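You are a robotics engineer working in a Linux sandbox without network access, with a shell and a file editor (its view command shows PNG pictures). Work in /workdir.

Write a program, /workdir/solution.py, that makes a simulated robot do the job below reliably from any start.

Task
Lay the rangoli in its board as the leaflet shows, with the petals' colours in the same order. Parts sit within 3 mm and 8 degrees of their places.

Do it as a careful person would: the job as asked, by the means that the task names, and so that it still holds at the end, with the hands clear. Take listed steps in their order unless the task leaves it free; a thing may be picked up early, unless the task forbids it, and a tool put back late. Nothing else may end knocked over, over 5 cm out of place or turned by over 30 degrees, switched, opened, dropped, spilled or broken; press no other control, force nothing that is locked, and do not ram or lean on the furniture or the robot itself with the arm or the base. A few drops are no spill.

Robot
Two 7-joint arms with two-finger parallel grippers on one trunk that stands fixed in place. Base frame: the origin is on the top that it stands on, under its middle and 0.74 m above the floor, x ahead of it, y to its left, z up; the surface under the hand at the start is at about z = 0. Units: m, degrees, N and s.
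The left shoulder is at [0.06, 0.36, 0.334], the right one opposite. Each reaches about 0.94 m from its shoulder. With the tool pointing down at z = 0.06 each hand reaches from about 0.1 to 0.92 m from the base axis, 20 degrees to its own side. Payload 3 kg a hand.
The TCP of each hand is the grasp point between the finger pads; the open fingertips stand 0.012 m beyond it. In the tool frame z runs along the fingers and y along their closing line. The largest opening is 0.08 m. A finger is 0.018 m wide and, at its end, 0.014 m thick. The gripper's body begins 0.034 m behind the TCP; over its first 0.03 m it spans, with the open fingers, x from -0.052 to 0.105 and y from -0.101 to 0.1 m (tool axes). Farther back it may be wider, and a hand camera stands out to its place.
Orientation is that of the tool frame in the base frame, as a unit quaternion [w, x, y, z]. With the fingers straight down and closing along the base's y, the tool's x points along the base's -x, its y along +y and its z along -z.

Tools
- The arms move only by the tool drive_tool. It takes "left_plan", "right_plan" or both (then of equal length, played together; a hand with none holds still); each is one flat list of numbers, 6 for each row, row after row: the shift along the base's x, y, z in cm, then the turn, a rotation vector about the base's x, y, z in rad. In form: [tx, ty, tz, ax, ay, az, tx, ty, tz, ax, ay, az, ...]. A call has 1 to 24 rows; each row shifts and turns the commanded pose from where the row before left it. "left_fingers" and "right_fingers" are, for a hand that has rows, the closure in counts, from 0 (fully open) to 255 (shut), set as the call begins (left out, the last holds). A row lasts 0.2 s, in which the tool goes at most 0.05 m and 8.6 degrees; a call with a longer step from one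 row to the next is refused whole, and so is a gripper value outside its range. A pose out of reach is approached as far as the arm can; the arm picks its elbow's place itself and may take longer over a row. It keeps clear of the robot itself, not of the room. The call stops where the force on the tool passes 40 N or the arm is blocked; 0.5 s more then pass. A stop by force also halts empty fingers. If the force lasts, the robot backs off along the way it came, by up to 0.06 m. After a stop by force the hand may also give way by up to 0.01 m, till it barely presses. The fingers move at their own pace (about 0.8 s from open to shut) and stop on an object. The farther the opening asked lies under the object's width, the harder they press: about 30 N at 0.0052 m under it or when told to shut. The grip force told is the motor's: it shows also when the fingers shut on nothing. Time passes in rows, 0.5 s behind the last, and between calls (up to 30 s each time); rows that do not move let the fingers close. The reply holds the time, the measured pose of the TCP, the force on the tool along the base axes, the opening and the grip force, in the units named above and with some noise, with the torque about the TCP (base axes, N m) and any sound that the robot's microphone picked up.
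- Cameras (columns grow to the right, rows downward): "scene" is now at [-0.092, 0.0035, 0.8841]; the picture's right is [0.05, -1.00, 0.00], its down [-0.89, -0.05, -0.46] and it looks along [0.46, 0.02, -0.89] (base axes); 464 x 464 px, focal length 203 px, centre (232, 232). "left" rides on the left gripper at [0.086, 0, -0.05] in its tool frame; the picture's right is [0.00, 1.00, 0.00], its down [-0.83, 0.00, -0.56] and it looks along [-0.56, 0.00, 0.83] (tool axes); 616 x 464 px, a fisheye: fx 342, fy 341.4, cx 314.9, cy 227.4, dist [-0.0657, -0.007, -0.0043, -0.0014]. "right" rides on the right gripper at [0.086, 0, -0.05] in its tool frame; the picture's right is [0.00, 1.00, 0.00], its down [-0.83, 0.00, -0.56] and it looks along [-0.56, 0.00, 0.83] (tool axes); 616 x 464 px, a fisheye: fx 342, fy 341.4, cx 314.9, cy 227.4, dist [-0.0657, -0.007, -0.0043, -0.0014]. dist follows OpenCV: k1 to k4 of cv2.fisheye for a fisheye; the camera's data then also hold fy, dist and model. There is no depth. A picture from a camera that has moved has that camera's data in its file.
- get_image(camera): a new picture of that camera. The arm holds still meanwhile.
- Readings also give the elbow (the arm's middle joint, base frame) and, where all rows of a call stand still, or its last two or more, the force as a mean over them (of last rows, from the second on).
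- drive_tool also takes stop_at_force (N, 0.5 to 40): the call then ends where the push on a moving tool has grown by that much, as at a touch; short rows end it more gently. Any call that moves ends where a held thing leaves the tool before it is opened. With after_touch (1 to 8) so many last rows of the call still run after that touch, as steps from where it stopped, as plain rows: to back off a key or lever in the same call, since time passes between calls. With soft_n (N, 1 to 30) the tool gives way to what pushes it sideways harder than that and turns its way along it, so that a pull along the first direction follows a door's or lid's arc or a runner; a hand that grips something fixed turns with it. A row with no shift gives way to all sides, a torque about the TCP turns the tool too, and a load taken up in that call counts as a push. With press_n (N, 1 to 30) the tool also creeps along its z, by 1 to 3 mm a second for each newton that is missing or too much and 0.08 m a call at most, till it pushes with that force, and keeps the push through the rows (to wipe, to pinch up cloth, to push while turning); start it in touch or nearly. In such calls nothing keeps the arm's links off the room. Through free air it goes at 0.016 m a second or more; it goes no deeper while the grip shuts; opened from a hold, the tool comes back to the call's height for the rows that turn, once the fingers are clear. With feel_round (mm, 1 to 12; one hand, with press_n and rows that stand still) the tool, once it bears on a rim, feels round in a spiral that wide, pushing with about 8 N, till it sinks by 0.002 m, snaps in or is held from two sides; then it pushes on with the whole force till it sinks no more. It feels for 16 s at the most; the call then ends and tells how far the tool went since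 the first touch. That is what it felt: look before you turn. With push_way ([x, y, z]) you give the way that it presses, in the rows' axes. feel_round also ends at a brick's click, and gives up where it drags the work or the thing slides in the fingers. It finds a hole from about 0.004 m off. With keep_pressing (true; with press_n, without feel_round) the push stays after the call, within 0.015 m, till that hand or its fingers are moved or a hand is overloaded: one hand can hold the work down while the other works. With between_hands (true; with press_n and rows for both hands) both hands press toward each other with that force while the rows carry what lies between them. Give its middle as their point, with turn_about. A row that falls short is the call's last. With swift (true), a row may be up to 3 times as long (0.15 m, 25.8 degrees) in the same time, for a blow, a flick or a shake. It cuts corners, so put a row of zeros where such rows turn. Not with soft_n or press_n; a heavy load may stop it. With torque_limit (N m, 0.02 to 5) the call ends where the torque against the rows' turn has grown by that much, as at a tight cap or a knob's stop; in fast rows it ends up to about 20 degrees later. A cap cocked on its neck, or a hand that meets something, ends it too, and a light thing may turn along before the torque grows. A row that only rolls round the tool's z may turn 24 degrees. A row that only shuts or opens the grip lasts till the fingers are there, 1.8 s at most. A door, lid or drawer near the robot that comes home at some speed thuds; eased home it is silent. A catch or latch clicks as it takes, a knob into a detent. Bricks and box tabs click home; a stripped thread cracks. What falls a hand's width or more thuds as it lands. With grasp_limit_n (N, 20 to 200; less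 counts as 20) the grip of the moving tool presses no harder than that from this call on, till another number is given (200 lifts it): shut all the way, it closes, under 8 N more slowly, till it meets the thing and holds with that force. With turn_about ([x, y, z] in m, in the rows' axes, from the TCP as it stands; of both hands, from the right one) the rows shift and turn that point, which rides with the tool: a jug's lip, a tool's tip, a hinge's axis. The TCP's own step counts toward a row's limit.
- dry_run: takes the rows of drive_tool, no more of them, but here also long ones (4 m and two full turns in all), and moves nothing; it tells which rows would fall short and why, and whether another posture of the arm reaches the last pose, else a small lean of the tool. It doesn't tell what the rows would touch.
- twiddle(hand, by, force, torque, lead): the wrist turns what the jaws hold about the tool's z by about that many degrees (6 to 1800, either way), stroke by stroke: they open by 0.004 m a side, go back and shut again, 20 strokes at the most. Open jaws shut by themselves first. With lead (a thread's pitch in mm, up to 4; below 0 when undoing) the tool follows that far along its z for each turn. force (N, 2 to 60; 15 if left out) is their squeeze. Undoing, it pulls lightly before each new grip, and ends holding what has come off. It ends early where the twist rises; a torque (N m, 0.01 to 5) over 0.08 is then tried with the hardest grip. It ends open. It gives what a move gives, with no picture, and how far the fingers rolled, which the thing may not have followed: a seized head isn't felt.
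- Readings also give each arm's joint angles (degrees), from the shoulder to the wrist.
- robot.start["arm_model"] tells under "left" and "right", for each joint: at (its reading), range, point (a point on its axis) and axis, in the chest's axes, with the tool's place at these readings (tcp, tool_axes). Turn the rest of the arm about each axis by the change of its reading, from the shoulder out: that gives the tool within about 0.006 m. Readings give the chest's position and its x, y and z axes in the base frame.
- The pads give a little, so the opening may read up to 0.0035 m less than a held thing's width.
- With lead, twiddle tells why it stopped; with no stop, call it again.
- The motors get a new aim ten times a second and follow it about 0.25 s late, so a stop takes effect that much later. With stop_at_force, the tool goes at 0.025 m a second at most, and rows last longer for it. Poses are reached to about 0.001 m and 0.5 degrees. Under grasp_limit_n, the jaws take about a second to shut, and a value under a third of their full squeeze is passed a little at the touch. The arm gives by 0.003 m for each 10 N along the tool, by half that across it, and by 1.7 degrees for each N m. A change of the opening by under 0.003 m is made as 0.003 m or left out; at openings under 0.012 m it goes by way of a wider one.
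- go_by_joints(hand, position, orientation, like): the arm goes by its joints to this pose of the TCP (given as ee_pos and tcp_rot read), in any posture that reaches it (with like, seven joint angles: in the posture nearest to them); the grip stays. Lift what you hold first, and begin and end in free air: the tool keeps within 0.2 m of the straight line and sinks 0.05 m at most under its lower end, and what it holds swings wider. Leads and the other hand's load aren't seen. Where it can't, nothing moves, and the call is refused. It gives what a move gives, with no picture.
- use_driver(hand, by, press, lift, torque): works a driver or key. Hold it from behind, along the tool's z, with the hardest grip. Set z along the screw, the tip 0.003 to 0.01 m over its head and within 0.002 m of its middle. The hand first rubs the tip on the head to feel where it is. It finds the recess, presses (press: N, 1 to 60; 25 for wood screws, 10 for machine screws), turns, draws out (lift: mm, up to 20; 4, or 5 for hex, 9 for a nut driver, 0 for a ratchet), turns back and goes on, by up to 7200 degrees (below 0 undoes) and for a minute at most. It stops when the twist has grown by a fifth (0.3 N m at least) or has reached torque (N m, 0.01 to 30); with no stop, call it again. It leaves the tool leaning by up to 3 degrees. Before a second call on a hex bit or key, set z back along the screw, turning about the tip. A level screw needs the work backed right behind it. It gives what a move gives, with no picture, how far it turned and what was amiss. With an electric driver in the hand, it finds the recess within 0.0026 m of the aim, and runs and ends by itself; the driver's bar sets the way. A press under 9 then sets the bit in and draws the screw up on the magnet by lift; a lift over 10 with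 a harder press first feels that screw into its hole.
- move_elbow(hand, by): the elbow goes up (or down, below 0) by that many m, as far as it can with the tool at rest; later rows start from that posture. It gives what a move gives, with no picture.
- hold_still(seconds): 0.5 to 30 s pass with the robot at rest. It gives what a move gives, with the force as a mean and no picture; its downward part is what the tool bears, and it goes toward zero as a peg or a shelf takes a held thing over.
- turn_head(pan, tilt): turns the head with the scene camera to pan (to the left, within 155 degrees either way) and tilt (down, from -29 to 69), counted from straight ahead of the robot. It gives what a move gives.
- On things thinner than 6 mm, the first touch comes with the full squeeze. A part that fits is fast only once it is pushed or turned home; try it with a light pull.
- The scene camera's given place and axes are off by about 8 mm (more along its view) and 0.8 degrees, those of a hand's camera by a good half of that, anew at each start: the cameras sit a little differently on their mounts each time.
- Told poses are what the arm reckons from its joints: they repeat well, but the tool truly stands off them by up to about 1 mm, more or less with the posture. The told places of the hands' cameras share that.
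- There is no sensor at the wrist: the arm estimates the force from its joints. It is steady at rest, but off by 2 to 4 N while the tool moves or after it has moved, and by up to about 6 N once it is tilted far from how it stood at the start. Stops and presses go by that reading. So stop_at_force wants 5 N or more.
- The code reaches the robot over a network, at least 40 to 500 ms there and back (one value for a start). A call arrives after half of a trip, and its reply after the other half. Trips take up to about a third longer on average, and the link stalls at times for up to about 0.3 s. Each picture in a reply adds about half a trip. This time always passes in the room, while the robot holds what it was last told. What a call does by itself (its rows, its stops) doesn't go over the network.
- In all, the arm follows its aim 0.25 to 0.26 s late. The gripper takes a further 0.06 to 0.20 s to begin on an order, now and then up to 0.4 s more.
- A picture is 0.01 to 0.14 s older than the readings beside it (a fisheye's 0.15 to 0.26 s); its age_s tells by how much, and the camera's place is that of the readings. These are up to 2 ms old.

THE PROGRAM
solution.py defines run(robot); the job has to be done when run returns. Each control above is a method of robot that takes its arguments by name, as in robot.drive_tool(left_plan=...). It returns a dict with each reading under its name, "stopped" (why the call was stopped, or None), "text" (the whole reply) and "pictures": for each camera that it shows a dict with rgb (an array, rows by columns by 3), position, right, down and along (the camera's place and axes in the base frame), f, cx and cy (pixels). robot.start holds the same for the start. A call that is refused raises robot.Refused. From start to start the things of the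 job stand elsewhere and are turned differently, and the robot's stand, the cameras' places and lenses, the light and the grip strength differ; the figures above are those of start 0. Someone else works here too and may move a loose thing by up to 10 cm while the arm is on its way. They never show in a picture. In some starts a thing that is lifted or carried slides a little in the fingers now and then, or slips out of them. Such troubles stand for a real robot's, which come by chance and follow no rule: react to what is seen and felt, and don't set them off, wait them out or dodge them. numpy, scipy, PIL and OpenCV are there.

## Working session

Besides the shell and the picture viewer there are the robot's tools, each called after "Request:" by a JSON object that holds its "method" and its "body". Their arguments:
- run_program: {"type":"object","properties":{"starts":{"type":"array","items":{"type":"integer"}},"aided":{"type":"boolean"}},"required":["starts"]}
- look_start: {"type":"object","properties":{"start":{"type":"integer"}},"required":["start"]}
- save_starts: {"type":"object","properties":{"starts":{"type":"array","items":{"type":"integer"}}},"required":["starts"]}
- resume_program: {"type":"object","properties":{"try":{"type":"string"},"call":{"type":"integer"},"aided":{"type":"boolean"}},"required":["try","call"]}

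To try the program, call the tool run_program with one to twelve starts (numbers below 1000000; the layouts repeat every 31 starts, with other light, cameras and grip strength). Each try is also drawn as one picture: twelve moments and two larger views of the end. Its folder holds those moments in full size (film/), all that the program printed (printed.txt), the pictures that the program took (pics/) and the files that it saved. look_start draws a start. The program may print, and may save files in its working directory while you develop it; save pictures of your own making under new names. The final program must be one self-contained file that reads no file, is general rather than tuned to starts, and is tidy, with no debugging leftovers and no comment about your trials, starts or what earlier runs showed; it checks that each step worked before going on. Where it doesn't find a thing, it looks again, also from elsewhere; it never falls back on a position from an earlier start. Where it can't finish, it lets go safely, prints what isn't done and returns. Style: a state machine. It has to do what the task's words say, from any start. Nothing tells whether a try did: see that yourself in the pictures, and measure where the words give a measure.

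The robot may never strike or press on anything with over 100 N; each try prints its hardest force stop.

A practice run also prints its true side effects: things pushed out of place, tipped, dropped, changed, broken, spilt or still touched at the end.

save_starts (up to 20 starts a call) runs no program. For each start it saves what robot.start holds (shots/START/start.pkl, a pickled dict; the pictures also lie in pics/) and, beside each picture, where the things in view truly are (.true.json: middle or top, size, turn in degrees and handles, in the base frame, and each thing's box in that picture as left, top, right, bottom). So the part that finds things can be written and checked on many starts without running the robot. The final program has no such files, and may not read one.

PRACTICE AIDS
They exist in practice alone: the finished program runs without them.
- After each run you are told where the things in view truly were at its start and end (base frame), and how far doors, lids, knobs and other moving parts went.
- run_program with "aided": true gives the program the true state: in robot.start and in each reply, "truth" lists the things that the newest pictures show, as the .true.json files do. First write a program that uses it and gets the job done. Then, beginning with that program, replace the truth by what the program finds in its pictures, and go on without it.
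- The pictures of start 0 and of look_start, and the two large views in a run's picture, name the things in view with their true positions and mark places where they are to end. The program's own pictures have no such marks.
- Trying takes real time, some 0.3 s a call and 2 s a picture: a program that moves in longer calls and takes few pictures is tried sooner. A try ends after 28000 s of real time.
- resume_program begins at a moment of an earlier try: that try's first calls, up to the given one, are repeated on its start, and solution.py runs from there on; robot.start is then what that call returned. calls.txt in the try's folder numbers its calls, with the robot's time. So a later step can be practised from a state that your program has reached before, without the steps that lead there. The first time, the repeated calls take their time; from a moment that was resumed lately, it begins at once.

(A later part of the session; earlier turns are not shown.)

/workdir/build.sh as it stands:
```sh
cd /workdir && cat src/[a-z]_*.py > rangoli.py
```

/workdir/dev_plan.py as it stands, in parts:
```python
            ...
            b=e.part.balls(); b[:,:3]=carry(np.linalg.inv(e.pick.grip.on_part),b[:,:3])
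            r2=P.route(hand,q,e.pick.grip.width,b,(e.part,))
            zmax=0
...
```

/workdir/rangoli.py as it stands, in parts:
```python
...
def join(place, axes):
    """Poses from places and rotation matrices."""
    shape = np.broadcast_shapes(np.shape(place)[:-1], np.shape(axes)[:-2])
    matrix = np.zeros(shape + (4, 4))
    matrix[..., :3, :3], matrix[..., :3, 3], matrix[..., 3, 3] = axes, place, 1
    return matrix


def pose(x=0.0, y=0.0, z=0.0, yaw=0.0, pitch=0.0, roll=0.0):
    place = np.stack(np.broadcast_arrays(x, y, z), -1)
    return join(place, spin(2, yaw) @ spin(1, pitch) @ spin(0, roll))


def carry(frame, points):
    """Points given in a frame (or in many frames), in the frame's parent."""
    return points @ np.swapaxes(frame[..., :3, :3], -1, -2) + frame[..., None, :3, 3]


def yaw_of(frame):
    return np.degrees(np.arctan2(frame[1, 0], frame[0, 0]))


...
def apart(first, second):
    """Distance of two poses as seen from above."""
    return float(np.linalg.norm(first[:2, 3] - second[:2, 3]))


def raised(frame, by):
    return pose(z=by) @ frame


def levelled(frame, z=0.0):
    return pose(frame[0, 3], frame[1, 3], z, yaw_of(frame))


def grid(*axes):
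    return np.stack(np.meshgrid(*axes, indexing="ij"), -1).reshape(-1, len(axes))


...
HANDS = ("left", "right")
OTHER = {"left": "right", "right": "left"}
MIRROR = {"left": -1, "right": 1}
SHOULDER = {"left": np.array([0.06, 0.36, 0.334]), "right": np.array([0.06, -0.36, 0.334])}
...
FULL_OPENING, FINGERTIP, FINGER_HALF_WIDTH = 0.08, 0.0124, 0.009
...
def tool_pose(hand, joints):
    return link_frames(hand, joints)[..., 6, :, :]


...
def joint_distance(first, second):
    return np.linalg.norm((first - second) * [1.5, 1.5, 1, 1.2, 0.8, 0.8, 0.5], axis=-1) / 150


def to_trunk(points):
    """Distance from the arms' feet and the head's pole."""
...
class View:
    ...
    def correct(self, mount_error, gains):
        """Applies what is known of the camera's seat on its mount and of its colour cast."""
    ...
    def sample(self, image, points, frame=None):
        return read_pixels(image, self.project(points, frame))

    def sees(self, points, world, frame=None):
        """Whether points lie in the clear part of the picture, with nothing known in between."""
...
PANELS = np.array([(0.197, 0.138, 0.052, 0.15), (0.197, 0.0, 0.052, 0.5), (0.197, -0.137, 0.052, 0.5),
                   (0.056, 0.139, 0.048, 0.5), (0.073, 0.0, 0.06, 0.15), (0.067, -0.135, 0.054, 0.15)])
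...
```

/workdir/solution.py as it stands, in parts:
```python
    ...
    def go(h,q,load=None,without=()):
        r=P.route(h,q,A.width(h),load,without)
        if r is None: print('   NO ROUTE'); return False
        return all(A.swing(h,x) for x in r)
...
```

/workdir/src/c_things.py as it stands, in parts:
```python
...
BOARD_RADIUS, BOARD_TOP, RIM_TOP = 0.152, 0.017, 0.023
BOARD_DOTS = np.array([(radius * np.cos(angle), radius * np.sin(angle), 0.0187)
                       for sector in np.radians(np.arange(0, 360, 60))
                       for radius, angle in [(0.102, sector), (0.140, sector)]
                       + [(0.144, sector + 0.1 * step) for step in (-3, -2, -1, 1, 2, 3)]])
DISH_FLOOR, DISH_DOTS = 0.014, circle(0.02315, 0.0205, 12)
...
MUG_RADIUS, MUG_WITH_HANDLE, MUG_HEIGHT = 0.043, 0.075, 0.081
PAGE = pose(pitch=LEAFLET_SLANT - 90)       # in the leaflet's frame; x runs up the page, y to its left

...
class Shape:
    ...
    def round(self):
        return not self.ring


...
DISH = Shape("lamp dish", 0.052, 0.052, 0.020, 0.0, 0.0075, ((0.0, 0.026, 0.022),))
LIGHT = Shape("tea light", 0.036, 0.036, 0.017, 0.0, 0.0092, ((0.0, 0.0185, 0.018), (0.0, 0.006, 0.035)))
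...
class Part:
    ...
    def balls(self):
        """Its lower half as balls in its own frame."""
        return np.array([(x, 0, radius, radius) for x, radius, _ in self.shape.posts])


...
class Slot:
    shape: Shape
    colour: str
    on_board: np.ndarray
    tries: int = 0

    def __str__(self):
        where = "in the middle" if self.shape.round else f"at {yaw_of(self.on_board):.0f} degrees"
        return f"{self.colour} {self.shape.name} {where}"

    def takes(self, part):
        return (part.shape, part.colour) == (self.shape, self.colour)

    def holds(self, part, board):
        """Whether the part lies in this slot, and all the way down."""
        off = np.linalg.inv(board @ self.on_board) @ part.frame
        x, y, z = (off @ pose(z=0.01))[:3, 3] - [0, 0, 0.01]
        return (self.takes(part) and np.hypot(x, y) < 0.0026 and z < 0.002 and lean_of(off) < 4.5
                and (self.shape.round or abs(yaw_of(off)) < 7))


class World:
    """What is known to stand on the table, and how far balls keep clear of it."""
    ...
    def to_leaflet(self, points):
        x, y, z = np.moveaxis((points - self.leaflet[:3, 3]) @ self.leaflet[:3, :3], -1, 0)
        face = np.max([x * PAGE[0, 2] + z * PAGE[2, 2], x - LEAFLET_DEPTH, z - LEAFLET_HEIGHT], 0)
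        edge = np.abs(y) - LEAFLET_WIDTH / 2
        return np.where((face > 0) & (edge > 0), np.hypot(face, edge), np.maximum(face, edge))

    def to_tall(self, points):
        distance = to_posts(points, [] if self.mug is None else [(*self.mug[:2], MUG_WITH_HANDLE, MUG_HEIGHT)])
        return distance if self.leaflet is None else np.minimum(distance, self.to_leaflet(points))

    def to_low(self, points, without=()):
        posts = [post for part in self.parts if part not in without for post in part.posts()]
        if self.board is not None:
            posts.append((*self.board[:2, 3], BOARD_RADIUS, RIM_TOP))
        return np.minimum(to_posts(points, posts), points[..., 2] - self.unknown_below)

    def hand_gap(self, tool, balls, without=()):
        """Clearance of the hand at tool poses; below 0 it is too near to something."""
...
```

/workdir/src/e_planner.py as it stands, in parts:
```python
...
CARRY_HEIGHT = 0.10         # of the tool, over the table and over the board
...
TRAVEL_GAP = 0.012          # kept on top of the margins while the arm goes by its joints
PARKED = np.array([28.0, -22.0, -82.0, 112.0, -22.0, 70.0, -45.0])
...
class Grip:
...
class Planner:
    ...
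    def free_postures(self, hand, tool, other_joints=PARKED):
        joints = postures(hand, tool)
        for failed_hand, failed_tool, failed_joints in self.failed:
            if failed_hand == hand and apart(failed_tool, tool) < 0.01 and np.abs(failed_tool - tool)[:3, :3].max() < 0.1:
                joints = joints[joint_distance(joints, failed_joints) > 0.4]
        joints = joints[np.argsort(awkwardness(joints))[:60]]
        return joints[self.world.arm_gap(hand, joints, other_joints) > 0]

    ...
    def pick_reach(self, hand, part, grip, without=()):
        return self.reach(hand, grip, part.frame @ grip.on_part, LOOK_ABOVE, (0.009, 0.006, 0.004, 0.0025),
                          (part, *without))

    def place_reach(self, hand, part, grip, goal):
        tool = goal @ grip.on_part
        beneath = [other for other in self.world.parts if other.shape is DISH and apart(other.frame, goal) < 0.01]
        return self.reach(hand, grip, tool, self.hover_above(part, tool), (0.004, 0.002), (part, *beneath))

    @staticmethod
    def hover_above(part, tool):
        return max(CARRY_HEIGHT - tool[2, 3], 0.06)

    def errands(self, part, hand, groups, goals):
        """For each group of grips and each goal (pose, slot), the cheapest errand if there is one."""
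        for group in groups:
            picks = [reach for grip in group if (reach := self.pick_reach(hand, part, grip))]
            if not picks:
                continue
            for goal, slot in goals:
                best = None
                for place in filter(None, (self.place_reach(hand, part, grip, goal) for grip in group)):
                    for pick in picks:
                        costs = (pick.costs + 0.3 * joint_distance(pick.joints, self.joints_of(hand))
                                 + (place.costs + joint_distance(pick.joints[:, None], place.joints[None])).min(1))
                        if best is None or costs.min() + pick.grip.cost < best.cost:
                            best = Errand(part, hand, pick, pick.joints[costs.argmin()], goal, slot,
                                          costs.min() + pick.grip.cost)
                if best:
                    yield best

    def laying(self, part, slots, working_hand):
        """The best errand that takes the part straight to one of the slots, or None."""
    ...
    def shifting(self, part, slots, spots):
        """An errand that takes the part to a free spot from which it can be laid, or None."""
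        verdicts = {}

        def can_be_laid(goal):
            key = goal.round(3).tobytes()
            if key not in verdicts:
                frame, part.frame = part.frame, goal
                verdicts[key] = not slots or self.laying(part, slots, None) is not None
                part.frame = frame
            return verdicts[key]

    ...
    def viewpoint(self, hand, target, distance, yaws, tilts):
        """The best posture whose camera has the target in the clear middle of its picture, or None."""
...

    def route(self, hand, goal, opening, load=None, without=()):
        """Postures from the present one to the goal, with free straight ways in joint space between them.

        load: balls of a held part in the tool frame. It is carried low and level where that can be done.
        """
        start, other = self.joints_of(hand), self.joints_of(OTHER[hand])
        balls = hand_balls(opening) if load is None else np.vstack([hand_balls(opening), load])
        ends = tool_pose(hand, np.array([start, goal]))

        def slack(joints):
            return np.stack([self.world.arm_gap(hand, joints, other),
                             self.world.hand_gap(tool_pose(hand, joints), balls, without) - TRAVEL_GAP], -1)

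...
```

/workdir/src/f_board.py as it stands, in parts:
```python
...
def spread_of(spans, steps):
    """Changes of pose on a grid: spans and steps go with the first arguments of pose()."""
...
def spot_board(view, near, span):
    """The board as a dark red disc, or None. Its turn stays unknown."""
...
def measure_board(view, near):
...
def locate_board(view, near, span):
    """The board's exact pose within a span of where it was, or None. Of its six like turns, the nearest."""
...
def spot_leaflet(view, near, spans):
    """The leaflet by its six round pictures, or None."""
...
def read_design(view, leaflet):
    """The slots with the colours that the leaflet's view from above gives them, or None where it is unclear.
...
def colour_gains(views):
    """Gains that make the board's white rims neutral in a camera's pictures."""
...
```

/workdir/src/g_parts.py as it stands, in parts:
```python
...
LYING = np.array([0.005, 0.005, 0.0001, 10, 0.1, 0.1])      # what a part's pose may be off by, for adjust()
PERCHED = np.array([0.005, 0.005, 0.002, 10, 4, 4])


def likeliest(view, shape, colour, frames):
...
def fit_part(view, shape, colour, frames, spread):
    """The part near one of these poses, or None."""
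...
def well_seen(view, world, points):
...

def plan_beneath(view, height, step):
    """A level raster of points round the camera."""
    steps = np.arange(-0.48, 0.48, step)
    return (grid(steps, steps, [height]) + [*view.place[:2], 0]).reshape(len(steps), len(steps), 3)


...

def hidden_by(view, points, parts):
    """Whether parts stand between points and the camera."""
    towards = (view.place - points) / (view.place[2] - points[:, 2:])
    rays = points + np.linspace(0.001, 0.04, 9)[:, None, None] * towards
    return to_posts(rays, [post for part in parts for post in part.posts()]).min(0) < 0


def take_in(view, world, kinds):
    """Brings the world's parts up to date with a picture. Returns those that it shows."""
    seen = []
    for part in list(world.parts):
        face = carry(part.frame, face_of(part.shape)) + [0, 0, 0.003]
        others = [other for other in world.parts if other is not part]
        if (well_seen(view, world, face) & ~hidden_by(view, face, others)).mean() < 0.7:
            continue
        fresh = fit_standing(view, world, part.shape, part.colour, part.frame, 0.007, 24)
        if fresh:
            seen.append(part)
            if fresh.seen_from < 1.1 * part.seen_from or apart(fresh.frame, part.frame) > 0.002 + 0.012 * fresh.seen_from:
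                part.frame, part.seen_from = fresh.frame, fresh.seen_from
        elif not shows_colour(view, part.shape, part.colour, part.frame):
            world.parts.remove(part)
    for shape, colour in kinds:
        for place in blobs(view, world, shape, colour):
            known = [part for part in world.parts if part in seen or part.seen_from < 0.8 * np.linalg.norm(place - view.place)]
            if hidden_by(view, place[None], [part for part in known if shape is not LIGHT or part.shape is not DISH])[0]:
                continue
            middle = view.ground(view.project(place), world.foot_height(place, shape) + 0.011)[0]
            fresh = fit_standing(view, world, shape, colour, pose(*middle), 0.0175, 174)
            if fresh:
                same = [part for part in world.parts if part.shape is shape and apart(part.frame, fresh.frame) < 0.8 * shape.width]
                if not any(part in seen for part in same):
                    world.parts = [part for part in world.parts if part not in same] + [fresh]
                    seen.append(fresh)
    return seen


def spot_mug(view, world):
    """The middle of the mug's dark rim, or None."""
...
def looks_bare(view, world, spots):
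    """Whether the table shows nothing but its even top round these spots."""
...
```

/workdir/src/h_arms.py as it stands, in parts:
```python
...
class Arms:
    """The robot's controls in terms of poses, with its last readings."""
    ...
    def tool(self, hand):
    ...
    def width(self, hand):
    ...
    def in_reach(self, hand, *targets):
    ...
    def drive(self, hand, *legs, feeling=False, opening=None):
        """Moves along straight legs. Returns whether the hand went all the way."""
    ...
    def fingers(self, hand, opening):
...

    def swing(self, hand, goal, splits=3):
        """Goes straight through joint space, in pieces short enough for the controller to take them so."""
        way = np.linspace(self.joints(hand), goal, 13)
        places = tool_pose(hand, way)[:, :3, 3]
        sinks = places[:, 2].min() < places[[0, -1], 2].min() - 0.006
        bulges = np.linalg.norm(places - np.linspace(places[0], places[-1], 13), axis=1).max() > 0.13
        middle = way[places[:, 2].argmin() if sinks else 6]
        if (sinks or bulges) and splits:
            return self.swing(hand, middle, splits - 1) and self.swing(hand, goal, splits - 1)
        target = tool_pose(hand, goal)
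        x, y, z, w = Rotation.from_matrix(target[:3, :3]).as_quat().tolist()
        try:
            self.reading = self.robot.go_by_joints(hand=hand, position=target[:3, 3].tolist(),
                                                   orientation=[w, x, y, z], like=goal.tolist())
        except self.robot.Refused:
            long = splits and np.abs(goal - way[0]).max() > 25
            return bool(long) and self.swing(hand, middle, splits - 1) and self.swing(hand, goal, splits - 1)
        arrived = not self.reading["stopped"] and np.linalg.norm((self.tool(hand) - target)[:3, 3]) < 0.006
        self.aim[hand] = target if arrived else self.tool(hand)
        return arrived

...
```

```bash
cd /workdir && python - <<'E'
import re
def sub(f,a,b,n=1):
    s=open(f).read(); assert s.count(a)>=1,(f,a); open(f,'w').write(s.replace(a,b) if n==0 else s.replace(a,b,n))
sub('src/c_things.py','''    on_board: np.ndarray
    tries: int = 0
''','''    on_board: np.ndarray
''')
sub('src/c_things.py','''        return distance if self.leaflet is None else np.minimum(distance, self.to_leaflet(points))
''','''        if self.board is not None:
            aside = np.abs(points[..., 1] - self.board[1, 3])
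            distance = np.minimum(distance, np.maximum(WORKPLACE_HALF_WIDTH - aside, points[..., 2] - CLUTTER_HEIGHT))
        return distance if self.leaflet is None else np.minimum(distance, self.to_leaflet(points))
''')
sub('src/c_things.py','''PAGE = pose(''','''WORKPLACE_HALF_WIDTH, CLUTTER_HEIGHT = 0.8, 0.22        # farther aside of the board, other people's things may stand
PAGE = pose(''')
sub('src/e_planner.py','''        for failed_hand, failed_tool, failed_joints in self.failed:
            if failed_hand == hand and apart(failed_tool, tool) < 0.01 and np.abs(failed_tool - tool)[:3, :3].max() < 0.1:
                joints = joints[joint_distance(joints, failed_joints) > 0.4]
''','''        failed = [failed_joints for failed_hand, failed_tool, failed_joints in self.failed if failed_hand == hand
                  and apart(failed_tool, tool) < 0.02 and np.abs(failed_tool - tool)[:3, :3].max() < 0.3]
        for failed_joints in failed:
            joints = joints[joint_distance(joints, failed_joints) > 0.4 * len(failed) ** 2]
''')
sub('src/e_planner.py','''        return self.reach(hand, grip, tool, self.hover_above(part, tool), (0.004, 0.002), (part, *beneath))

    @staticmethod
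    def hover_above(part, tool):
        return max(CARRY_HEIGHT - tool[2, 3], 0.06)
''','''        return self.reach(hand, grip, tool, max(CARRY_HEIGHT - tool[2, 3], 0.06), (0.004, 0.002), (part, *beneath))

    def hovers(self, errand):
        """Postures above an errand's goal from which the held part can be set down, each with its reach; best first."""
        options = []
        for turn in range(0, 360, 15) if errand.part.shape.round else (0,):
            grip = Grip(pose(yaw=turn) @ errand.pick.grip.on_part, errand.pick.grip.width, 0)
            reach = self.place_reach(errand.hand, errand.part, grip, errand.goal)
            if reach:
                costs = reach.costs + joint_distance(reach.joints, self.joints_of(errand.hand))
                options.append((costs.min(), reach.joints[costs.argmin()], reach))
        return [option[1:] for option in sorted(options, key=lambda option: option[0])]
''')
sub('src/g_parts.py','''PERCHED = np.array([0.005, 0.005, 0.002, 10, 4, 4])
''','''PERCHED = np.array([0.005, 0.005, 0.002, 10, 4, 4])
HELD = np.array([0.004, 0.004, 0.0015, 8, 3, 3])
''')
sub('src/g_parts.py','''def plan_beneath(''','''def overlooks(view, world, points, frame):
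    """Whether parts at these points show whole and plainly when the view's camera is at a pose."""
    offsets = frame[:3, 3] - points
    distance = np.linalg.norm(offsets, axis=-1)
    inner = cv2.erode(view.clear, np.ones((41, 41), np.uint8), borderValue=0)
    return ((distance < 0.44) & (offsets[:, 2] > 0.6 * distance)
            & (view.sample(inner, points, frame) > 0) & view.sees(points, world, frame))


def plan_beneath(''')
sub('src/g_parts.py','''def hidden_by(''','''def fit_held(view, part, grip):
    """The part in the fingers, where it was gripped or where it has slid to; or None."""
    for spans in ((0.003, 0.003, 0, 6, 0), (0.009, 0.003, 0.006, 12, 32)):
        slides = pose(*spread_of(spans, (0.003, 0.003, 0.003, 6, 8)).T)
        held = fit_part(view, part.shape, part.colour, view.tool @ slides @ np.linalg.inv(grip.on_part), HELD)
        if held:
            return held
    return None


def hidden_by(''')
sub('src/g_parts.py','''        if (well_seen(view, world, face) & ~hidden_by(view, face, others)).mean() < 0.7:
''','''        covered = part.shape is DISH and any(apart(other.frame, part.frame) < 0.01 for other in others)
        if covered or (well_seen(view, world, face) & ~hidden_by(view, face, others)).mean() < 0.7:
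''')
E
cat > src/i_job.py <<'E'


# ---------------------------------------------------------------- the job

MOST_SETBACKS, MOST_SURVEYS = 40, 5
ANY_SIDE, THREE_SIDES = range(0, 360, 30), (range(0, 120, 30), range(120, 240, 30), range(240, 360, 30))


class GiveUp(Exception):
    pass


class Job:
    """The state machine. Each state is a method that returns the next one.

    stand_back -> find_board -> calibrate -> read_leaflet -> survey -> choose, and then for each part
    approach -> grasp -> bring -> align -> lower -> release -> check -> choose; at the end inspect -> finish.
    A step that has not worked leads back to choose, if need be by way of dropped, put_back or search.
    """

    def __init__(self, robot):
        self.arms, self.world = Arms(robot), World()
        self.planner = Planner(self.world, self.arms.joints)
        self.cameras = {hand: (np.eye(4), 1) for hand in HANDS}
        self.hand = "right"                 # the one at work; the other is parked
        self.slots = []
        self.spots = self.bare = None       # places round the board, and which of them have been seen bare
        self.errand = None
        self.held = None                    # the grip on the errand's part, while it is in the fingers
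        self.target = None                  # the tool pose that sets it down
        self.caught = False                 # whether it has caught on something on the way down
        self.doubt = None                   # a place that wants another look
        self.setbacks = self.surveys = 0

    def run(self):
        state = self.stand_back
        while state:
            try:
                state = state()
            except (GiveUp, self.arms.robot.Refused) as trouble:
                print(f"Giving up: {trouble}")
                state = None if state == self.finish else self.finish

    def setback(self, what, then):
        print(what)
        self.setbacks += 1
        if self.setbacks > MOST_SETBACKS:
            raise GiveUp("too many setbacks")
        return then

    # ------------------------------------------------------------ moving and looking

    def rise(self, hand, height):
        """Takes a hand straight up, if it is lower than that."""
        aim = self.arms.aim[hand]
        if aim[2, 3] < height - 0.002:
            self.arms.drive(hand, (raised(aim, height - aim[2, 3]), 0.12))

    def travel(self, hand, goal, load=None):
        """Brings an arm into a posture, after parking the other. Returns whether it got there."""
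        if hand != self.hand:
            if not self.travel(self.hand, PARKED):
                return False
            self.hand = hand
        for lift in (0, 0.05):
            self.rise(hand, self.arms.aim[hand][2, 3] + lift)
            route = self.planner.route(hand, goal, self.arms.width(hand), load)
            if route and all(self.arms.swing(hand, joints) for joints in route):
                return True
            if self.held and self.arms.reading["stopped"]:
                break
        return False

    def visit(self, target, distance, yaws=ANY_SIDE, tilts=(25, 10, -5), hands=HANDS):
        """Brings the camera of the nearest hand that can to where it looks at a target."""
        for hand in sorted(hands, key=lambda hand: np.linalg.norm(target - SHOULDER[hand]) - 0.2 * (hand == self.hand)):
            joints = self.planner.viewpoint(hand, target, distance, yaws, tilts)
            if joints is not None and self.travel(hand, joints):
                return True
        return False

    def picture(self):
        return self.arms.view(self.hand).correct(*self.cameras[self.hand])

    def follow_board(self, view):
        """The board as this picture shows it, or None. If it has been moved, so have the parts on it."""
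        world = self.world
        board = measure_board(view, world.board)
        if board is None:
            board = locate_board(view, world.board, 0.12)
        if board is not None and np.abs(carry(board, BOARD_DOTS) - carry(world.board, BOARD_DOTS))[:, :2].max() > 0.004:
            print("The board has been moved")
            for part in world.parts:
                if apart(part.frame, world.board) < BOARD_RADIUS:
                    part.frame = levelled(board) @ np.linalg.inv(world.board) @ part.frame
            world.board = levelled(board)
        return board

    def observe(self, view=None):
        """Brings the world up to date with a picture. Returns the parts that it shows."""
        view, world = view or self.picture(), self.world
        if apart(view.tool, world.board) < BOARD_RADIUS:
            board = self.follow_board(view)
            if board is not None:
                view.frame = world.board @ np.linalg.inv(board) @ view.frame
        mug = spot_mug(view, world)
        if mug is not None:
            world.mug = mug
        self.bare |= looks_bare(view, world, self.spots)
        before = list(world.parts)
        seen = take_in(view, world, dict.fromkeys((slot.shape, slot.colour) for slot in self.slots))
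        for part in before:
            if part not in world.parts and any(slot.takes(part) for slot in self.lacking()):
                self.doubt = part.frame
        return seen

    def unconfirmed(self, slots):
        """Looks at the board, from here and then from other sides. Returns the slots that no picture shows filled."""
        world = self.world
        for yaws in (None, *THREE_SIDES):
            if slots and (yaws is None or self.visit(world.board[:3, 3], 0.2, yaws)):
                for part in world.parts:
                    if any(slot.takes(part) and apart(part.frame, world.board @ slot.on_board) < 0.01 for slot in slots):
                        part.seen_from = np.inf
                for part in self.observe():
                    for slot in [slot for slot in slots if slot.holds(part, world.board)]:
                        part.frame, part.seen_from = world.board @ slot.on_board, 0
                        slots = [other for other in slots if other is not slot]
        return slots

    def is_empty(self):
        """Whether the part has left the fingers."""
        if self.arms.reading["stopped"]:
            self.arms.wait(0.5)
        return self.arms.width(self.hand) < 0.012

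    # ------------------------------------------------------------ what is left to do

    def open_slots(self):
        return [slot for slot in self.slots if not any(slot.holds(part, self.world.board) for part in self.world.parts)]

    def loose_parts(self):
        return [part for part in self.world.parts if not any(slot.holds(part, self.world.board) for slot in self.slots)]

    def lacking(self):
        """The slots of whose kind too few parts are known."""
        return [slot for slot in self.slots if sum(map(slot.takes, self.world.parts)) < sum(map(slot.takes, self.slots))]

    # ------------------------------------------------------------ states: getting to know the table

    def stand_back(self):
        for hand in HANDS:
            self.rise(hand, 0.36)
        for hand in HANDS:
            self.hand = hand
            if not self.travel(hand, PARKED):
                raise GiveUp(f"the {hand} arm cannot get out of the way")
        return self.find_board

    def overviews(self):
        """Pictures of the whole table: from the head, then from high above with the hands."""
        yield self.arms.view("scene")
        for pan in (0, 35, -35):
            self.arms.robot.turn_head(pan=pan, tilt=62)
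            yield self.arms.view("scene")
        for x, y in grid((0.3, 0.5), (0.2, -0.2)):
            if self.visit(np.array([x, y, 0]), 0.55):
                yield self.picture()

    def find_board(self):
        world = self.world
        for view in self.overviews():
            if world.board is None:
                world.board = spot_board(view, pose(x=0.4), 0.45)
            if world.leaflet is None:
                world.leaflet = spot_leaflet(view, pose(x=0.55), (0.2, 0.5, 0, 24))
            if world.board is not None and world.leaflet is not None:
                world.unknown_below = MUG_HEIGHT + 0.01
                spots = spread_of((0.38, 0.38, 0), (0.02, 0.02, 1))
                self.spots = spots[np.linalg.norm(spots, axis=1) < 0.38] + world.board[:3, 3]
                self.bare = np.zeros(len(self.spots), bool)
                return self.calibrate
        raise GiveUp("the board or the leaflet is not to be seen")

    def calibrate(self):
        """Looks at the board from several sides with each hand, to learn where its camera truly sits."""
        world = self.world
        for hand in HANDS:
            views = []
            heading = np.degrees(np.arctan2(*(world.board[:3, 3] - SHOULDER[hand])[1::-1]))
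            for distance, turn in ((0.3, 180), (0.25, 90), (0.22, -20), (0.3, 45), (0.25, 135), (0.3, -60), (0.35, 90)):
                yaws = heading + MIRROR[hand] * turn + np.array([0, 30, -30])
                if len(views) < 3 and self.visit(world.board[:3, 3], distance, yaws, hands=[hand]):
                    view = self.picture()
                    board = locate_board(view, world.board, 0.12)
                    if board is not None:
                        views = [(other, seen) for other, seen in views if apart(seen, board) < 0.03] + [(view, board)]
                        world.board = levelled(board)
            if len(views) < 2:
                return self.setback(f"The {hand} hand has had no good look at the board", self.calibrate)
            mount, world.board = calibrate(views, world.board)
            self.cameras[hand] = mount, colour_gains(views)
        return self.read_leaflet

    def read_leaflet(self):
        world = self.world
        for distance, turn in ((0.22, 0), (0.26, 25), (0.26, -25), (0.32, 0), (0.18, 0)):
            target = carry(world.leaflet @ PAGE, PANELS[-1:, :3] * [1, 1, 0])[0]
            if self.visit(target, distance, yaw_of(world.leaflet) + turn + np.array([0, 25, -25]), (-20, -5)):
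                view = self.picture()
                leaflet = spot_leaflet(view, world.leaflet, (0.1, 0.1, 0, 8))
                if leaflet is not None:
                    world.leaflet, self.slots = leaflet, read_design(view, leaflet) or []
                if self.slots:
                    world.board = world.board @ pose(yaw=-60 * round((yaw_of(world.board) + 30 - yaw_of(leaflet)) / 60))
                    print("The leaflet's petals, anticlockwise:", ", ".join(slot.colour for slot in self.slots[2:]))
                    return self.survey
        raise GiveUp("the leaflet cannot be read")

    def survey(self):
        """Looks over the table from above, each time from where most of it is still unseen."""
        world, arms = self.world, self.arms
        self.surveys += 1
        if self.surveys > MOST_SURVEYS:
            raise GiveUp("a part is missing or out of reach")
        cells = grid(np.arange(0.03, 0.72, 0.025), np.arange(-0.85, 0.86, 0.025), [0.01])
        cells = cells[(np.linalg.norm(cells - world.board[:3, 3], axis=1) < 0.66)
                      & (to_trunk(cells) > 0.015) & (world.to_leaflet(cells) > 0.015)]
        unseen, height = np.ones(len(cells), bool), 0.36 - 0.03 * self.surveys
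        for part in self.loose_parts():
            part.seen_from = np.inf
        for hand, share in ((self.hand, cells[:, 1] * MIRROR[self.hand] < 0), (OTHER[self.hand], True)):
            lookouts = np.reshape(self.planner.lookouts(hand, height), (-1, 7))
            nearest_first = lookouts[np.argsort(joint_distance(lookouts, arms.joints(hand)))]
            if not any(self.travel(hand, joints) for joints in nearest_first[:3]):
                continue
            view = self.picture()
            mount = np.linalg.inv(view.tool) @ view.frame
            covers = np.array([overlooks(view, world, cells, tool_pose(hand, joints) @ mount) for joints in lookouts])
            while True:
                if view:
                    self.observe(view)
                    unseen &= ~overlooks(view, world, cells, view.frame)
                gains = (covers & unseen & share).sum(1)
                best = (gains / (1 + 0.3 * joint_distance(lookouts, arms.joints(hand)))).argmax()
                if gains[best] < 4:
                    break
                covers[best] = False
                view = self.travel(hand, lookouts[best]) and self.picture()
        world.unknown_below = 0
        print("To be laid:", ", ".join(map(str, self.loose_parts())))
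        return self.choose

    def search(self):
        """Looks round a doubtful place; from further sides as long as a part is lacking."""
        target = levelled(self.doubt, 0.01)[:3, 3]
        for yaws, distance in zip((ANY_SIDE, *THREE_SIDES), (0.25, 0.3, 0.2, 0.3)):
            if self.visit(target, distance, yaws):
                self.observe()
                if not self.lacking():
                    break
        self.doubt = None
        return self.choose

    # ------------------------------------------------------------ states: laying one part

    def choose(self):
        """Picks the next errand. Stray parts on the board go first, then the parts in the leaflet's order."""
        world, planner = self.world, self.planner
        open_slots, loose = self.open_slots(), self.loose_parts()
        if self.doubt is not None:
            return self.search
        if not open_slots:
            return self.inspect
        due = [slot for slot in open_slots if slot.shape is open_slots[0].shape]
        strays = [part for part in loose if apart(part.frame, world.board) < BOARD_RADIUS + 0.005]
        parts = sorted(strays, key=lambda part: part.frame[2, 3])[-1:] or [
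            part for part in loose if any(slot.takes(part) for slot in due)]
        neighbours = [other for other in loose if other not in parts
                      and any(apart(other.frame, part.frame) < 0.09 for part in parts)]
        spots = self.spots[self.bare, :2]
        for errands in ((planner.laying(part, due, self.hand) for part in parts if len(strays) < 2),
                        (planner.shifting(part, open_slots, spots) for part in parts),
                        (planner.shifting(part, open_slots, spots) for part in neighbours)):
            self.errand = min(filter(None, errands), key=lambda errand: errand.cost, default=None)
            if self.errand:
                return self.approach
        return self.survey

    def approach(self):
        """Goes to above the part and makes sure from close by that it lies as expected."""
        errand, part = self.errand, self.errand.part
        if not self.travel(errand.hand, errand.pick_joints):
            self.planner.failed.append((errand.hand, errand.pick.top, errand.pick_joints))
            return self.setback(f"The hand cannot get to the {part}", self.choose)
        expected, part.seen_from = part.frame, np.inf
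        if part not in self.observe():
            self.world.parts = [other for other in self.world.parts if other is not part]
            self.doubt = expected if self.lacking() else None
            return self.setback(f"The {part} is not where it was", self.choose)
        errand.pick = self.planner.pick_reach(errand.hand, part, errand.pick.grip)
        if errand.pick is None or apart(part.frame, expected) > 0.012:
            return self.setback(f"The {part} has to be taken in another way", self.choose)
        return self.grasp

    def grasp(self):
        arms, hand, part, pick = self.arms, self.hand, self.errand.part, self.errand.pick
        top = arms.aim[hand]
        if not arms.in_reach(hand, pick.tool):
            self.planner.failed.append((hand, pick.tool, arms.joints(hand)))
            return self.setback(f"The hand cannot get down to the {part}", self.choose)
        arms.drive(hand, (raised(pick.tool, 0.03), 0.025), (raised(pick.tool, 0.016), 0.025), (pick.tool, 0.015),
                   feeling=True, opening=pick.opening)
        if arms.tool(hand)[2, 3] < pick.tool[2, 3] + 0.003:
            arms.fingers(hand, 0)
            if -0.007 < arms.width(hand) - pick.grip.width < 0.005:
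                self.held, self.caught = pick.grip, False
                self.world.parts.remove(part)
                arms.drive(hand, (raised(arms.aim[hand], 0.03), 0.1), (top, 0.12))
                return self.bring
            arms.fingers(hand, pick.opening)
        arms.drive(hand, (raised(arms.aim[hand], 0.03), 0.1), (top, 0.12))
        self.planner.failed.append((hand, pick.tool, arms.joints(hand)))
        self.doubt = part.frame
        return self.setback(f"The fingers have not got hold of the {part}", self.choose)

    def bring(self):
        """Carries the part to above its goal."""
        errand = self.errand
        load = errand.part.balls()
        load[:, :3] = carry(np.linalg.inv(self.held.on_part), load[:, :3])
        for _ in range(4):
            if self.is_empty():
                return self.dropped
            joints, reach = self.planner.hover(errand, self.held)
            if reach is None:
                break
            if self.travel(self.hand, joints, load):
                self.held = reach.grip
                return self.align
            if not self.is_empty():
                self.planner.failed.append((self.hand, reach.top, joints))
        return self.setback(f"There is no way to bring the {errand.part} to its place", self.put_back)

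    def align(self):
        """Measures the held part and its slot in one picture, and so where the tool has to go."""
        errand, part, world = self.errand, self.errand.part, self.world
        view = self.picture()
        held = fit_held(view, part, self.held)
        if held is None:
            self.arms.wait(0.5)
        else:
            self.held = Grip(np.linalg.inv(held.frame) @ view.tool, self.held.width, 0)
        if self.is_empty():
            return self.dropped
        goal = errand.goal
        if errand.slot:
            board = self.follow_board(view)
            if held is None or board is None:
                self.doubt = world.board
                return self.setback(f"The {part} and its place are not both to be seen", self.put_back)
            goal, errand.goal = board @ errand.slot.on_board, world.board @ errand.slot.on_board
            dish = part.shape is LIGHT and fit_part(view, DISH, "red", (board @ pose(z=BOARD_TOP))[None], LYING)
            if dish:
                goal = dish.frame @ pose(z=DISH_FLOOR)
        if part.shape.round:
            goal = goal @ pose(yaw=yaw_of(view.tool @ np.linalg.inv(self.held.on_part)) - yaw_of(goal))
        self.target = goal @ self.held.on_part
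        if apart(self.target, view.tool) > 0.035:
            return self.setback("The place has moved", self.bring)
        if not self.arms.in_reach(self.hand, raised(self.target, 0.04), self.target):
            self.planner.failed.append((self.hand, self.target, self.arms.joints(self.hand)))
            return self.setback(f"The hand cannot get down with the {part}", self.bring)
        return self.lower

    def lower(self):
        """Feels its way down with the part. If that catches on a rim, it is lifted and measured once more."""
        arms, hand, target = self.arms, self.hand, self.target
        top = arms.aim[hand]
        if arms.drive(hand, (raised(target, 0.045), 0.1), (raised(target, 0.025), 0.1)):
            arms.drive(hand, (raised(target, 0.012), 0.025), (raised(target, 0.007), 0.02), (target, 0.006), feeling=True)
        short = arms.tool(hand)[2, 3] - target[2, 3]
        if self.is_empty():
            return self.dropped
        if short < 0.002 or (self.caught and short < 0.022):
            return self.release
        self.caught = True
        arms.drive(hand, (raised(arms.aim[hand], 0.03), 0.08), (top, 0.12))
        return self.setback(f"The {self.errand.part} has caught on something", self.align)

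    def release(self):
        arms, hand, part = self.arms, self.hand, self.errand.part
        part.frame, part.seen_from = self.target @ np.linalg.inv(self.held.on_part), np.inf
        arms.fingers(hand, arms.width(hand) + 0.008)
        self.held = None
        self.world.parts.append(part)
        self.rise(hand, max(CARRY_HEIGHT, arms.aim[hand][2, 3] + 0.06))
        return self.check

    def check(self):
        part, slot = self.errand.part, self.errand.slot
        if slot is None:
            if part not in self.observe():
                self.doubt = part.frame
            return self.setback(f"The {part} has been set aside for a better grip", self.choose)
        if self.unconfirmed([slot]):
            return self.setback(f"The {slot} is not seen to lie right", self.choose)
        print(f"Laid: the {slot}")
        return self.choose

    def put_back(self):
        """Gives up the errand's goal: the part goes back to where it was taken from."""
        errand = self.errand
        if errand.goal is errand.part.frame:
            raise GiveUp(f"the {errand.part} cannot be put back")
        errand.goal, errand.slot = errand.part.frame, None
        return self.bring

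    def dropped(self):
        self.held, self.doubt = None, self.arms.tool(self.hand)
        self.rise(self.hand, CARRY_HEIGHT)
        self.arms.fingers(self.hand, FULL_OPENING)
        return self.setback(f"The {self.errand.part} has slipped out of the fingers", self.choose)

    # ------------------------------------------------------------ states: the end

    def inspect(self):
        """A last look at all the parts but the dish, which the tea light hides."""
        self.visit(self.world.board[:3, 3], 0.2)
        for slot in self.unconfirmed(self.slots[1:]):
            print(f"The {slot} is not seen to lie right")
        return self.setback("The rangoli has to be mended", self.choose) if self.open_slots() else self.finish

    def finish(self):
        arms, hand = self.arms, self.hand
        if self.held:
            arms.drive(hand, (raised(arms.aim[hand], 0.015 - arms.aim[hand][2, 3]), 0.025), feeling=True)
            arms.fingers(hand, arms.width(hand) + 0.008)
            self.held = None
        self.rise(hand, CARRY_HEIGHT)
        self.travel(hand, PARKED)
        undone = ", ".join(map(str, self.open_slots())) if self.slots else "all of the rangoli"
        print(f"Not laid: {undone}" if undone else "The rangoli is laid")


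def run(robot):
    Job(robot).run()
E
python - <<'E'
def sub(f,a,b,n=1):
    s=open(f).read(); assert s.count(a)>=1,(f,a); open(f,'w').write(s.replace(a,b) if n==0 else s.replace(a,b,n))
import os; os.chdir('/workdir')
s=open('src/e_planner.py').read()
i=s.index('    def hovers('); j=s.index('    def errands(')
s=s[:i]+'''    def hover(self, errand, held):
        """The best posture above an errand's goal from which the held part can be set down, and its reach."""
        best, best_cost = (None, None), np.inf
        for turn in range(0, 360, 15) if errand.part.shape.round else (0,):
            grip = Grip(pose(yaw=turn) @ held.on_part, held.width, 0)
            reach = self.place_reach(errand.hand, errand.part, grip, errand.goal)
            if reach:
                costs = reach.costs + joint_distance(reach.joints, self.joints_of(errand.hand))
                if costs.min() < best_cost:
                    best, best_cost = (reach.joints[costs.argmin()], reach), costs.min()
        return best

'''+s[j:]
s=s.replace("def route(self, hand, goal, opening, load=None, without=()):","def route(self, hand, goal, opening, load=None):").replace("self.world.hand_gap(tool_pose(hand, joints), balls, without) - TRAVEL_GAP","self.world.hand_gap(tool_pose(hand, joints), balls) - TRAVEL_GAP")
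s=s.replace("""        verdicts = {}
""","""        verdicts = {}
""")
open('src/e_planner.py','w').write(s)
sub('src/h_arms.py','''    def swing(''','''    def wait(self, seconds):
        self.reading = self.robot.hold_still(seconds=seconds)

    def swing(''')
sub('dev_plan.py',"r2=P.route(hand,q,e.pick.grip.width,b,(e.part,))","w.parts.remove(e.part); r2=P.route(hand,q,e.pick.grip.width,b); w.parts.append(e.part)")
E
sh build.sh; export OMP_NUM_THREADS=1; (python dev_plan.py $(seq 0 15) > /tmp/p1.txt 2>&1 &  python dev_plan.py $(seq 16 30) > /tmp/p2.txt 2>&1; wait); cat /tmp/p1.txt /tmp/p2.txt | grep -v '^ *\[' | cut -c1-170
```

```text
0 LRRRLLLRRRLLLR 17.8
    white tea light [0.093 0.037] right [0.2  0.04] tilt 28 cost 4.5 [  78.   20.    4.  134.    6.   53. -172.] 1 1 zmax 0.10
    green small petal [ 0.245 -0.188] right slot tilt 0 cost 5.5 [  18.   14.   33.  153.  152.  -17. -128.] 1 1 zmax 0.11
    yellow small petal [ 0.601 -0.047] right [ 0.48 -0.06] tilt 0 cost 3.3 [  29.   35.    0.  112.   -0.   34. -100.] 3 1 zmax 0.10
    yellow small petal [0.513 0.235] left [0.42 0.08] tilt 0 cost 3.4 [ 16.  18.  -1. 142.   1.  20.  59.] 1 1 zmax 0.10
    blue large petal [0.285 0.576] left slot tilt 15 cost 8.5 [-30.   4. -23. 165. -80.  10. -52.] 1 1 zmax 0.10
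    pink large petal [0.371 0.582] left [0.42 0.08] tilt 0 cost 1.6 [ -34.   10.   -2.  157.    1.   13. -160.] 1 1 zmax 0.10
1 RrRRRRRrRlRLLLLlR 22.0
    yellow small petal [ 0.245 -0.422] right slot tilt 15 cost 10.2 [ -27.   16.  -16.  157. -145.  -24.    4.] 1 4 zmax 0.10
2 RRRRRLLRRRRLLR 15.7
    yellow small petal [ 0.323 -0.419] right slot tilt 0 cost 6.7 [  19.   18.  -41.  150. -143.  -20.  -43.] 1 2 zmax 0.10
    green small petal [ 0.245 -0.488] right [ 0.38 -0.52] tilt 30 cost 6.4 [-48.   1.  19. 167. -18.  42.  -7.] 2 1 zmax 0.10
    blue large petal [0.244 0.338] right slot tilt 0 cost 7.5 [ 59.  53.  21.  82. -22.  50. -72.] 2 3 zmax 0.11
3 RRRRRLRrRRRRRLR 17.3
    white tea light [ 0.123 -0.25 ] left [0.2  0.06] tilt 28 cost 6.8 [ 70.  33.  12. 132.   0. -11. -15.] 2 3 zmax 0.10
    yellow small petal [ 0.237 -0.435] right [ 0.4  -0.46] tilt 45 cost 6.8 [-14.   6.  -4. 163.  -7.  55.  -2.] 1 1 zmax 0.10
    green small petal [ 0.135 -0.484] right [ 0.4  -0.48] tilt 15 cost 10.1 [ -41.   17.  -34.  160. -149.  -24.  -20.] 1 1 zmax 0.10
    green small petal [ 0.4  -0.48] right slot tilt 15 cost 6.2 [ 20.  13. -20. 164.  53.  -9.  -1.] 1 1 zmax 0.10
    orange large petal [0.244 0.281] right slot tilt 15 cost 6.1 [64. 48.  9. 85.  3. 59. 38.] 1 1 zmax 0.11
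4 RlRRLLRrRrRRRRLLR 27.9
    yellow small petal [ 0.366 -0.549] right slot tilt 0 cost 6.2 [ -31.    6.   -1.  163.    0.   11. -146.] 1 3 zmax 0.10
    green small petal [ 0.116 -0.621] right slot tilt 15 cost 6.3 [-39.  16. -15. 154. 138. -16. -43.] 2 1 zmax 0.10
    yellow small petal [ 0.302 -0.503] right slot tilt 15 cost 8.1 [ -13.    1.  -17.  166.   -2.   28. -182.] 1 6 zmax 0.10
    green small petal [ 0.191 -0.623] right slot tilt 15 cost 9.4 [-101.   16.   13.  153. -131.  -15.   46.] 2 2 zmax 0.10
5 RRRRRRRRRRLLLL 20.3
6 RLLLLRRRRRRRL 11.8
    red lamp dish [ 0.287 -0.48 ] right slot tilt 0 cost 5.1 [   0.   16.  -37.  152. -148.  -18.  -28.] 1 1 zmax 0.10
    yellow small petal [ 0.275 -0.588] right slot tilt 0 cost 5.7 [ 53.  41. -78. 163.  82.  40.  86.] 1 3 zmax 0.10
    blue large petal [0.071 0.116] right slot tilt 15 cost 5.1 [ 52.  23.  31. 138.   6.  27.  65.] 1 1 zmax 0.10
    blue large petal [0.225 0.333] right slot tilt 15 cost 5.6 [ 55.  64.  31.  62. -21.  73.  38.] 1 1 zmax 0.10
    pink large petal [0.11 0.04] right [0.2  0.04] tilt 28 cost 5.2 [  12.   28.   58.  151.    7.   24. -116.] 1 1 zmax 0.10
7 RRRRRLRRRLRRrR 12.7
    red lamp dish [ 0.394 -0.575] right slot tilt 0 cost 5.7 [-31.  10.  -1. 156.   1.  14. -38.] 1 1 zmax 0.10
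    green small petal [ 0.517 -0.444] right slot tilt 15 cost 5.2 [  8.  19. -17. 151.  -1.  -3.  22.] 1 1 zmax 0.10
    yellow small petal [ 0.277 -0.492] right slot tilt 0 cost 8.1 [  -4.   15.  -35.  153. -151.  -17.    0.] 1 3 zmax 0.10
    green small petal [ 0.225 -0.403] left [ 0.4  -0.26] tilt 15 cost 6.0 [ 59.  61.  23.  69.  -9.  47. -64.] 2 1 zmax 0.10
    pink large petal [0.264 0.243] right slot tilt 0 cost 5.7 [ 70.  36.   0. 109.  -0.  36. -49.] 1 1 zmax 0.10
    blue large petal [0.194 0.265] left slot tilt 15 cost 8.1 [  41.   16.   19.  158.  148.  -24. -178.] 1 2 zmax 0.10
8 RLLLRRlLLLRRRL 15.9
    white tea light [ 0.38  -0.516] right slot tilt 0 cost 5.2 [-27.   6.   1. 163.  -1.  11. -48.] 1 3 zmax 0.11
    yellow small petal [ 0.277 -0.476] right slot tilt 0 cost 9.1 [-51.  14.  32. 153. 153. -17. -40.] 1 1 zmax 0.10
    yellow small petal [ 0.106 -0.539] right slot tilt 15 cost 11.0 [ -52.   19.  -34.  155. -154.  -26.  -22.] 1 1 zmax 0.10
    green small petal [ 0.166 -0.205] left [ 0.18 -0.12] tilt 0 cost 3.4 [  78.   30.   -0.  120.    0.   30. -102.] 1 1 zmax 0.10
    pink large petal [ 0.117 -0.048] right [ 0.2  -0.04] tilt 15 cost 5.9 [  68.    5.    7.  160.   23.   27. -156.] 1 1 zmax 0.10
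9 RRRRRRRlLLLLLRrL 16.0
    green small petal [ 0.126 -0.557] right [ 0.38 -0.52] tilt 30 cost 7.9 [ 33.  53. -80. 165.  62.  71. -44.] 2 2 zmax 0.10
    green small petal [ 0.38 -0.52] right slot tilt 0 cost 5.3 [-30.   6.   3. 164.  -2.  10.   0.] 1 3 zmax 0.10
    blue large petal [0.224 0.247] right slot tilt 0 cost 6.0 [ 76.  36.  -0. 109.   0.  35. -90.] 1 3 zmax 0.10
10 LRRRRLRrRRRRLRR 14.9
    yellow small petal [ 0.098 -0.243] left [ 0.16 -0.12] tilt 28 cost 8.5 [ 37.  41.  42. 127.  -0.   9. -68.] 2 2 zmax 0.10
    pink large petal [0.206 0.304] right [0.32 0.26] tilt 15 cost 5.1 [  62.   51.   15.   81.   -1.   59. -130.] 1 1 zmax 0.10
    blue large petal [0.117 0.006] right [0.2  0.06] tilt 15 cost 6.3 [  39.   11.   39.  158.   28.   17. -124.] 1 1 zmax 0.10
11 RRRLLLRlLLRRRrRrL 17.8
    green small petal [ 0.277 -0.482] right slot tilt 0 cost 5.3 [  -5.   14.  -33.  154. -153.  -17.  -85.] 2 1 zmax 0.10
    green small petal [ 0.174 -0.281] left [ 0.28 -0.2 ] tilt 15 cost 3.0 [ 57.  39.  20. 111.   0.  24. -58.] 2 1 zmax 0.10
    green small petal [ 0.11  -0.031] right [0.16 0.12] tilt 15 cost 5.9 [  69.    7.    8.  158.   22.   27. -154.] 1 1 zmax 0.10
    orange large petal [0.098 0.185] right slot tilt 15 cost 6.3 [ 83.  26.   3. 135.   7.   5. -15.] 1 1 zmax 0.10
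    pink large petal [0.214 0.262] right [0.3  0.24] tilt 0 cost 3.2 [ 74.  37.   2. 106.  -2.  36. -31.] 1 1 zmax 0.10
12 LLLLRRlLrRRRLLRrR 16.9
    red lamp dish [ 0.22  -0.475] right slot tilt 15 cost 7.3 [-21.  16.   9. 155. 148. -24. -10.] 1 1 zmax 0.10
    white tea light [ 0.118 -0.624] right slot tilt 0 cost 8.0 [ -46.   17.  -41.  150. -145.  -20. -150.] 1 2 zmax 0.14
    green small petal [ 0.321 -0.743] right slot tilt 0 cost 5.8 [-55.  16.  -1. 145.   1.  19. -18.] 1 1 zmax 0.10
    yellow small petal [ 0.245 -0.578] right slot tilt 0 cost 6.3 [ -19.   20.  -41.  147. -142.  -22.   38.] 1 1 zmax 0.10
    green small petal [ 0.429 -0.461] right slot tilt 0 cost 6.2 [-15.   9.  -1. 159.   1.  13. -72.] 1 1 zmax 0.10
    yellow small petal [ 0.493 -0.442] right [ 0.4  -0.46] tilt 0 cost 4.6 [-10.  15.  -0. 148.   0.  17. -52.] 2 1 zmax 0.10
    yellow small petal [ 0.4  -0.46] right slot tilt 15 cost 7.4 [ -16.    7.   -1.  157.   26.   28. -152.] 1 1 zmax 0.10
    pink large petal [0.159 0.208] right [0.24 0.06] tilt 0 cost 3.3 [ 79.  28.   1. 123.  -1.  28.  94.] 1 1 zmax 0.10
13 RRRRRRRrRRRLLLrL 16.4
    yellow small petal [ 0.108 -0.198] left [ 0.28 -0.2 ] tilt 0 cost 3.1 [ 84.  25.   1. 129.  -1.  26.  24.] 2 2 zmax 0.10
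    green small petal [ 0.266 -0.439] left [ 0.32 -0.28] tilt 28 cost 5.6 [ 66.  65.  14.  64. -43.  31.  52.] 2 2 zmax 0.10
    pink large petal [0.279 0.392] right slot tilt 0 cost 2.3 [ 65.  64.  13.  58. -14.  60. -13.] 1 4 zmax 0.19
14 RLLLRlLlLLLRRLL 23.3
    yellow small petal [ 0.207 -0.422] right slot tilt 15 cost 7.9 [  22.   22.  -52.  159. -148.  -26.  -44.] 1 1 zmax 0.10
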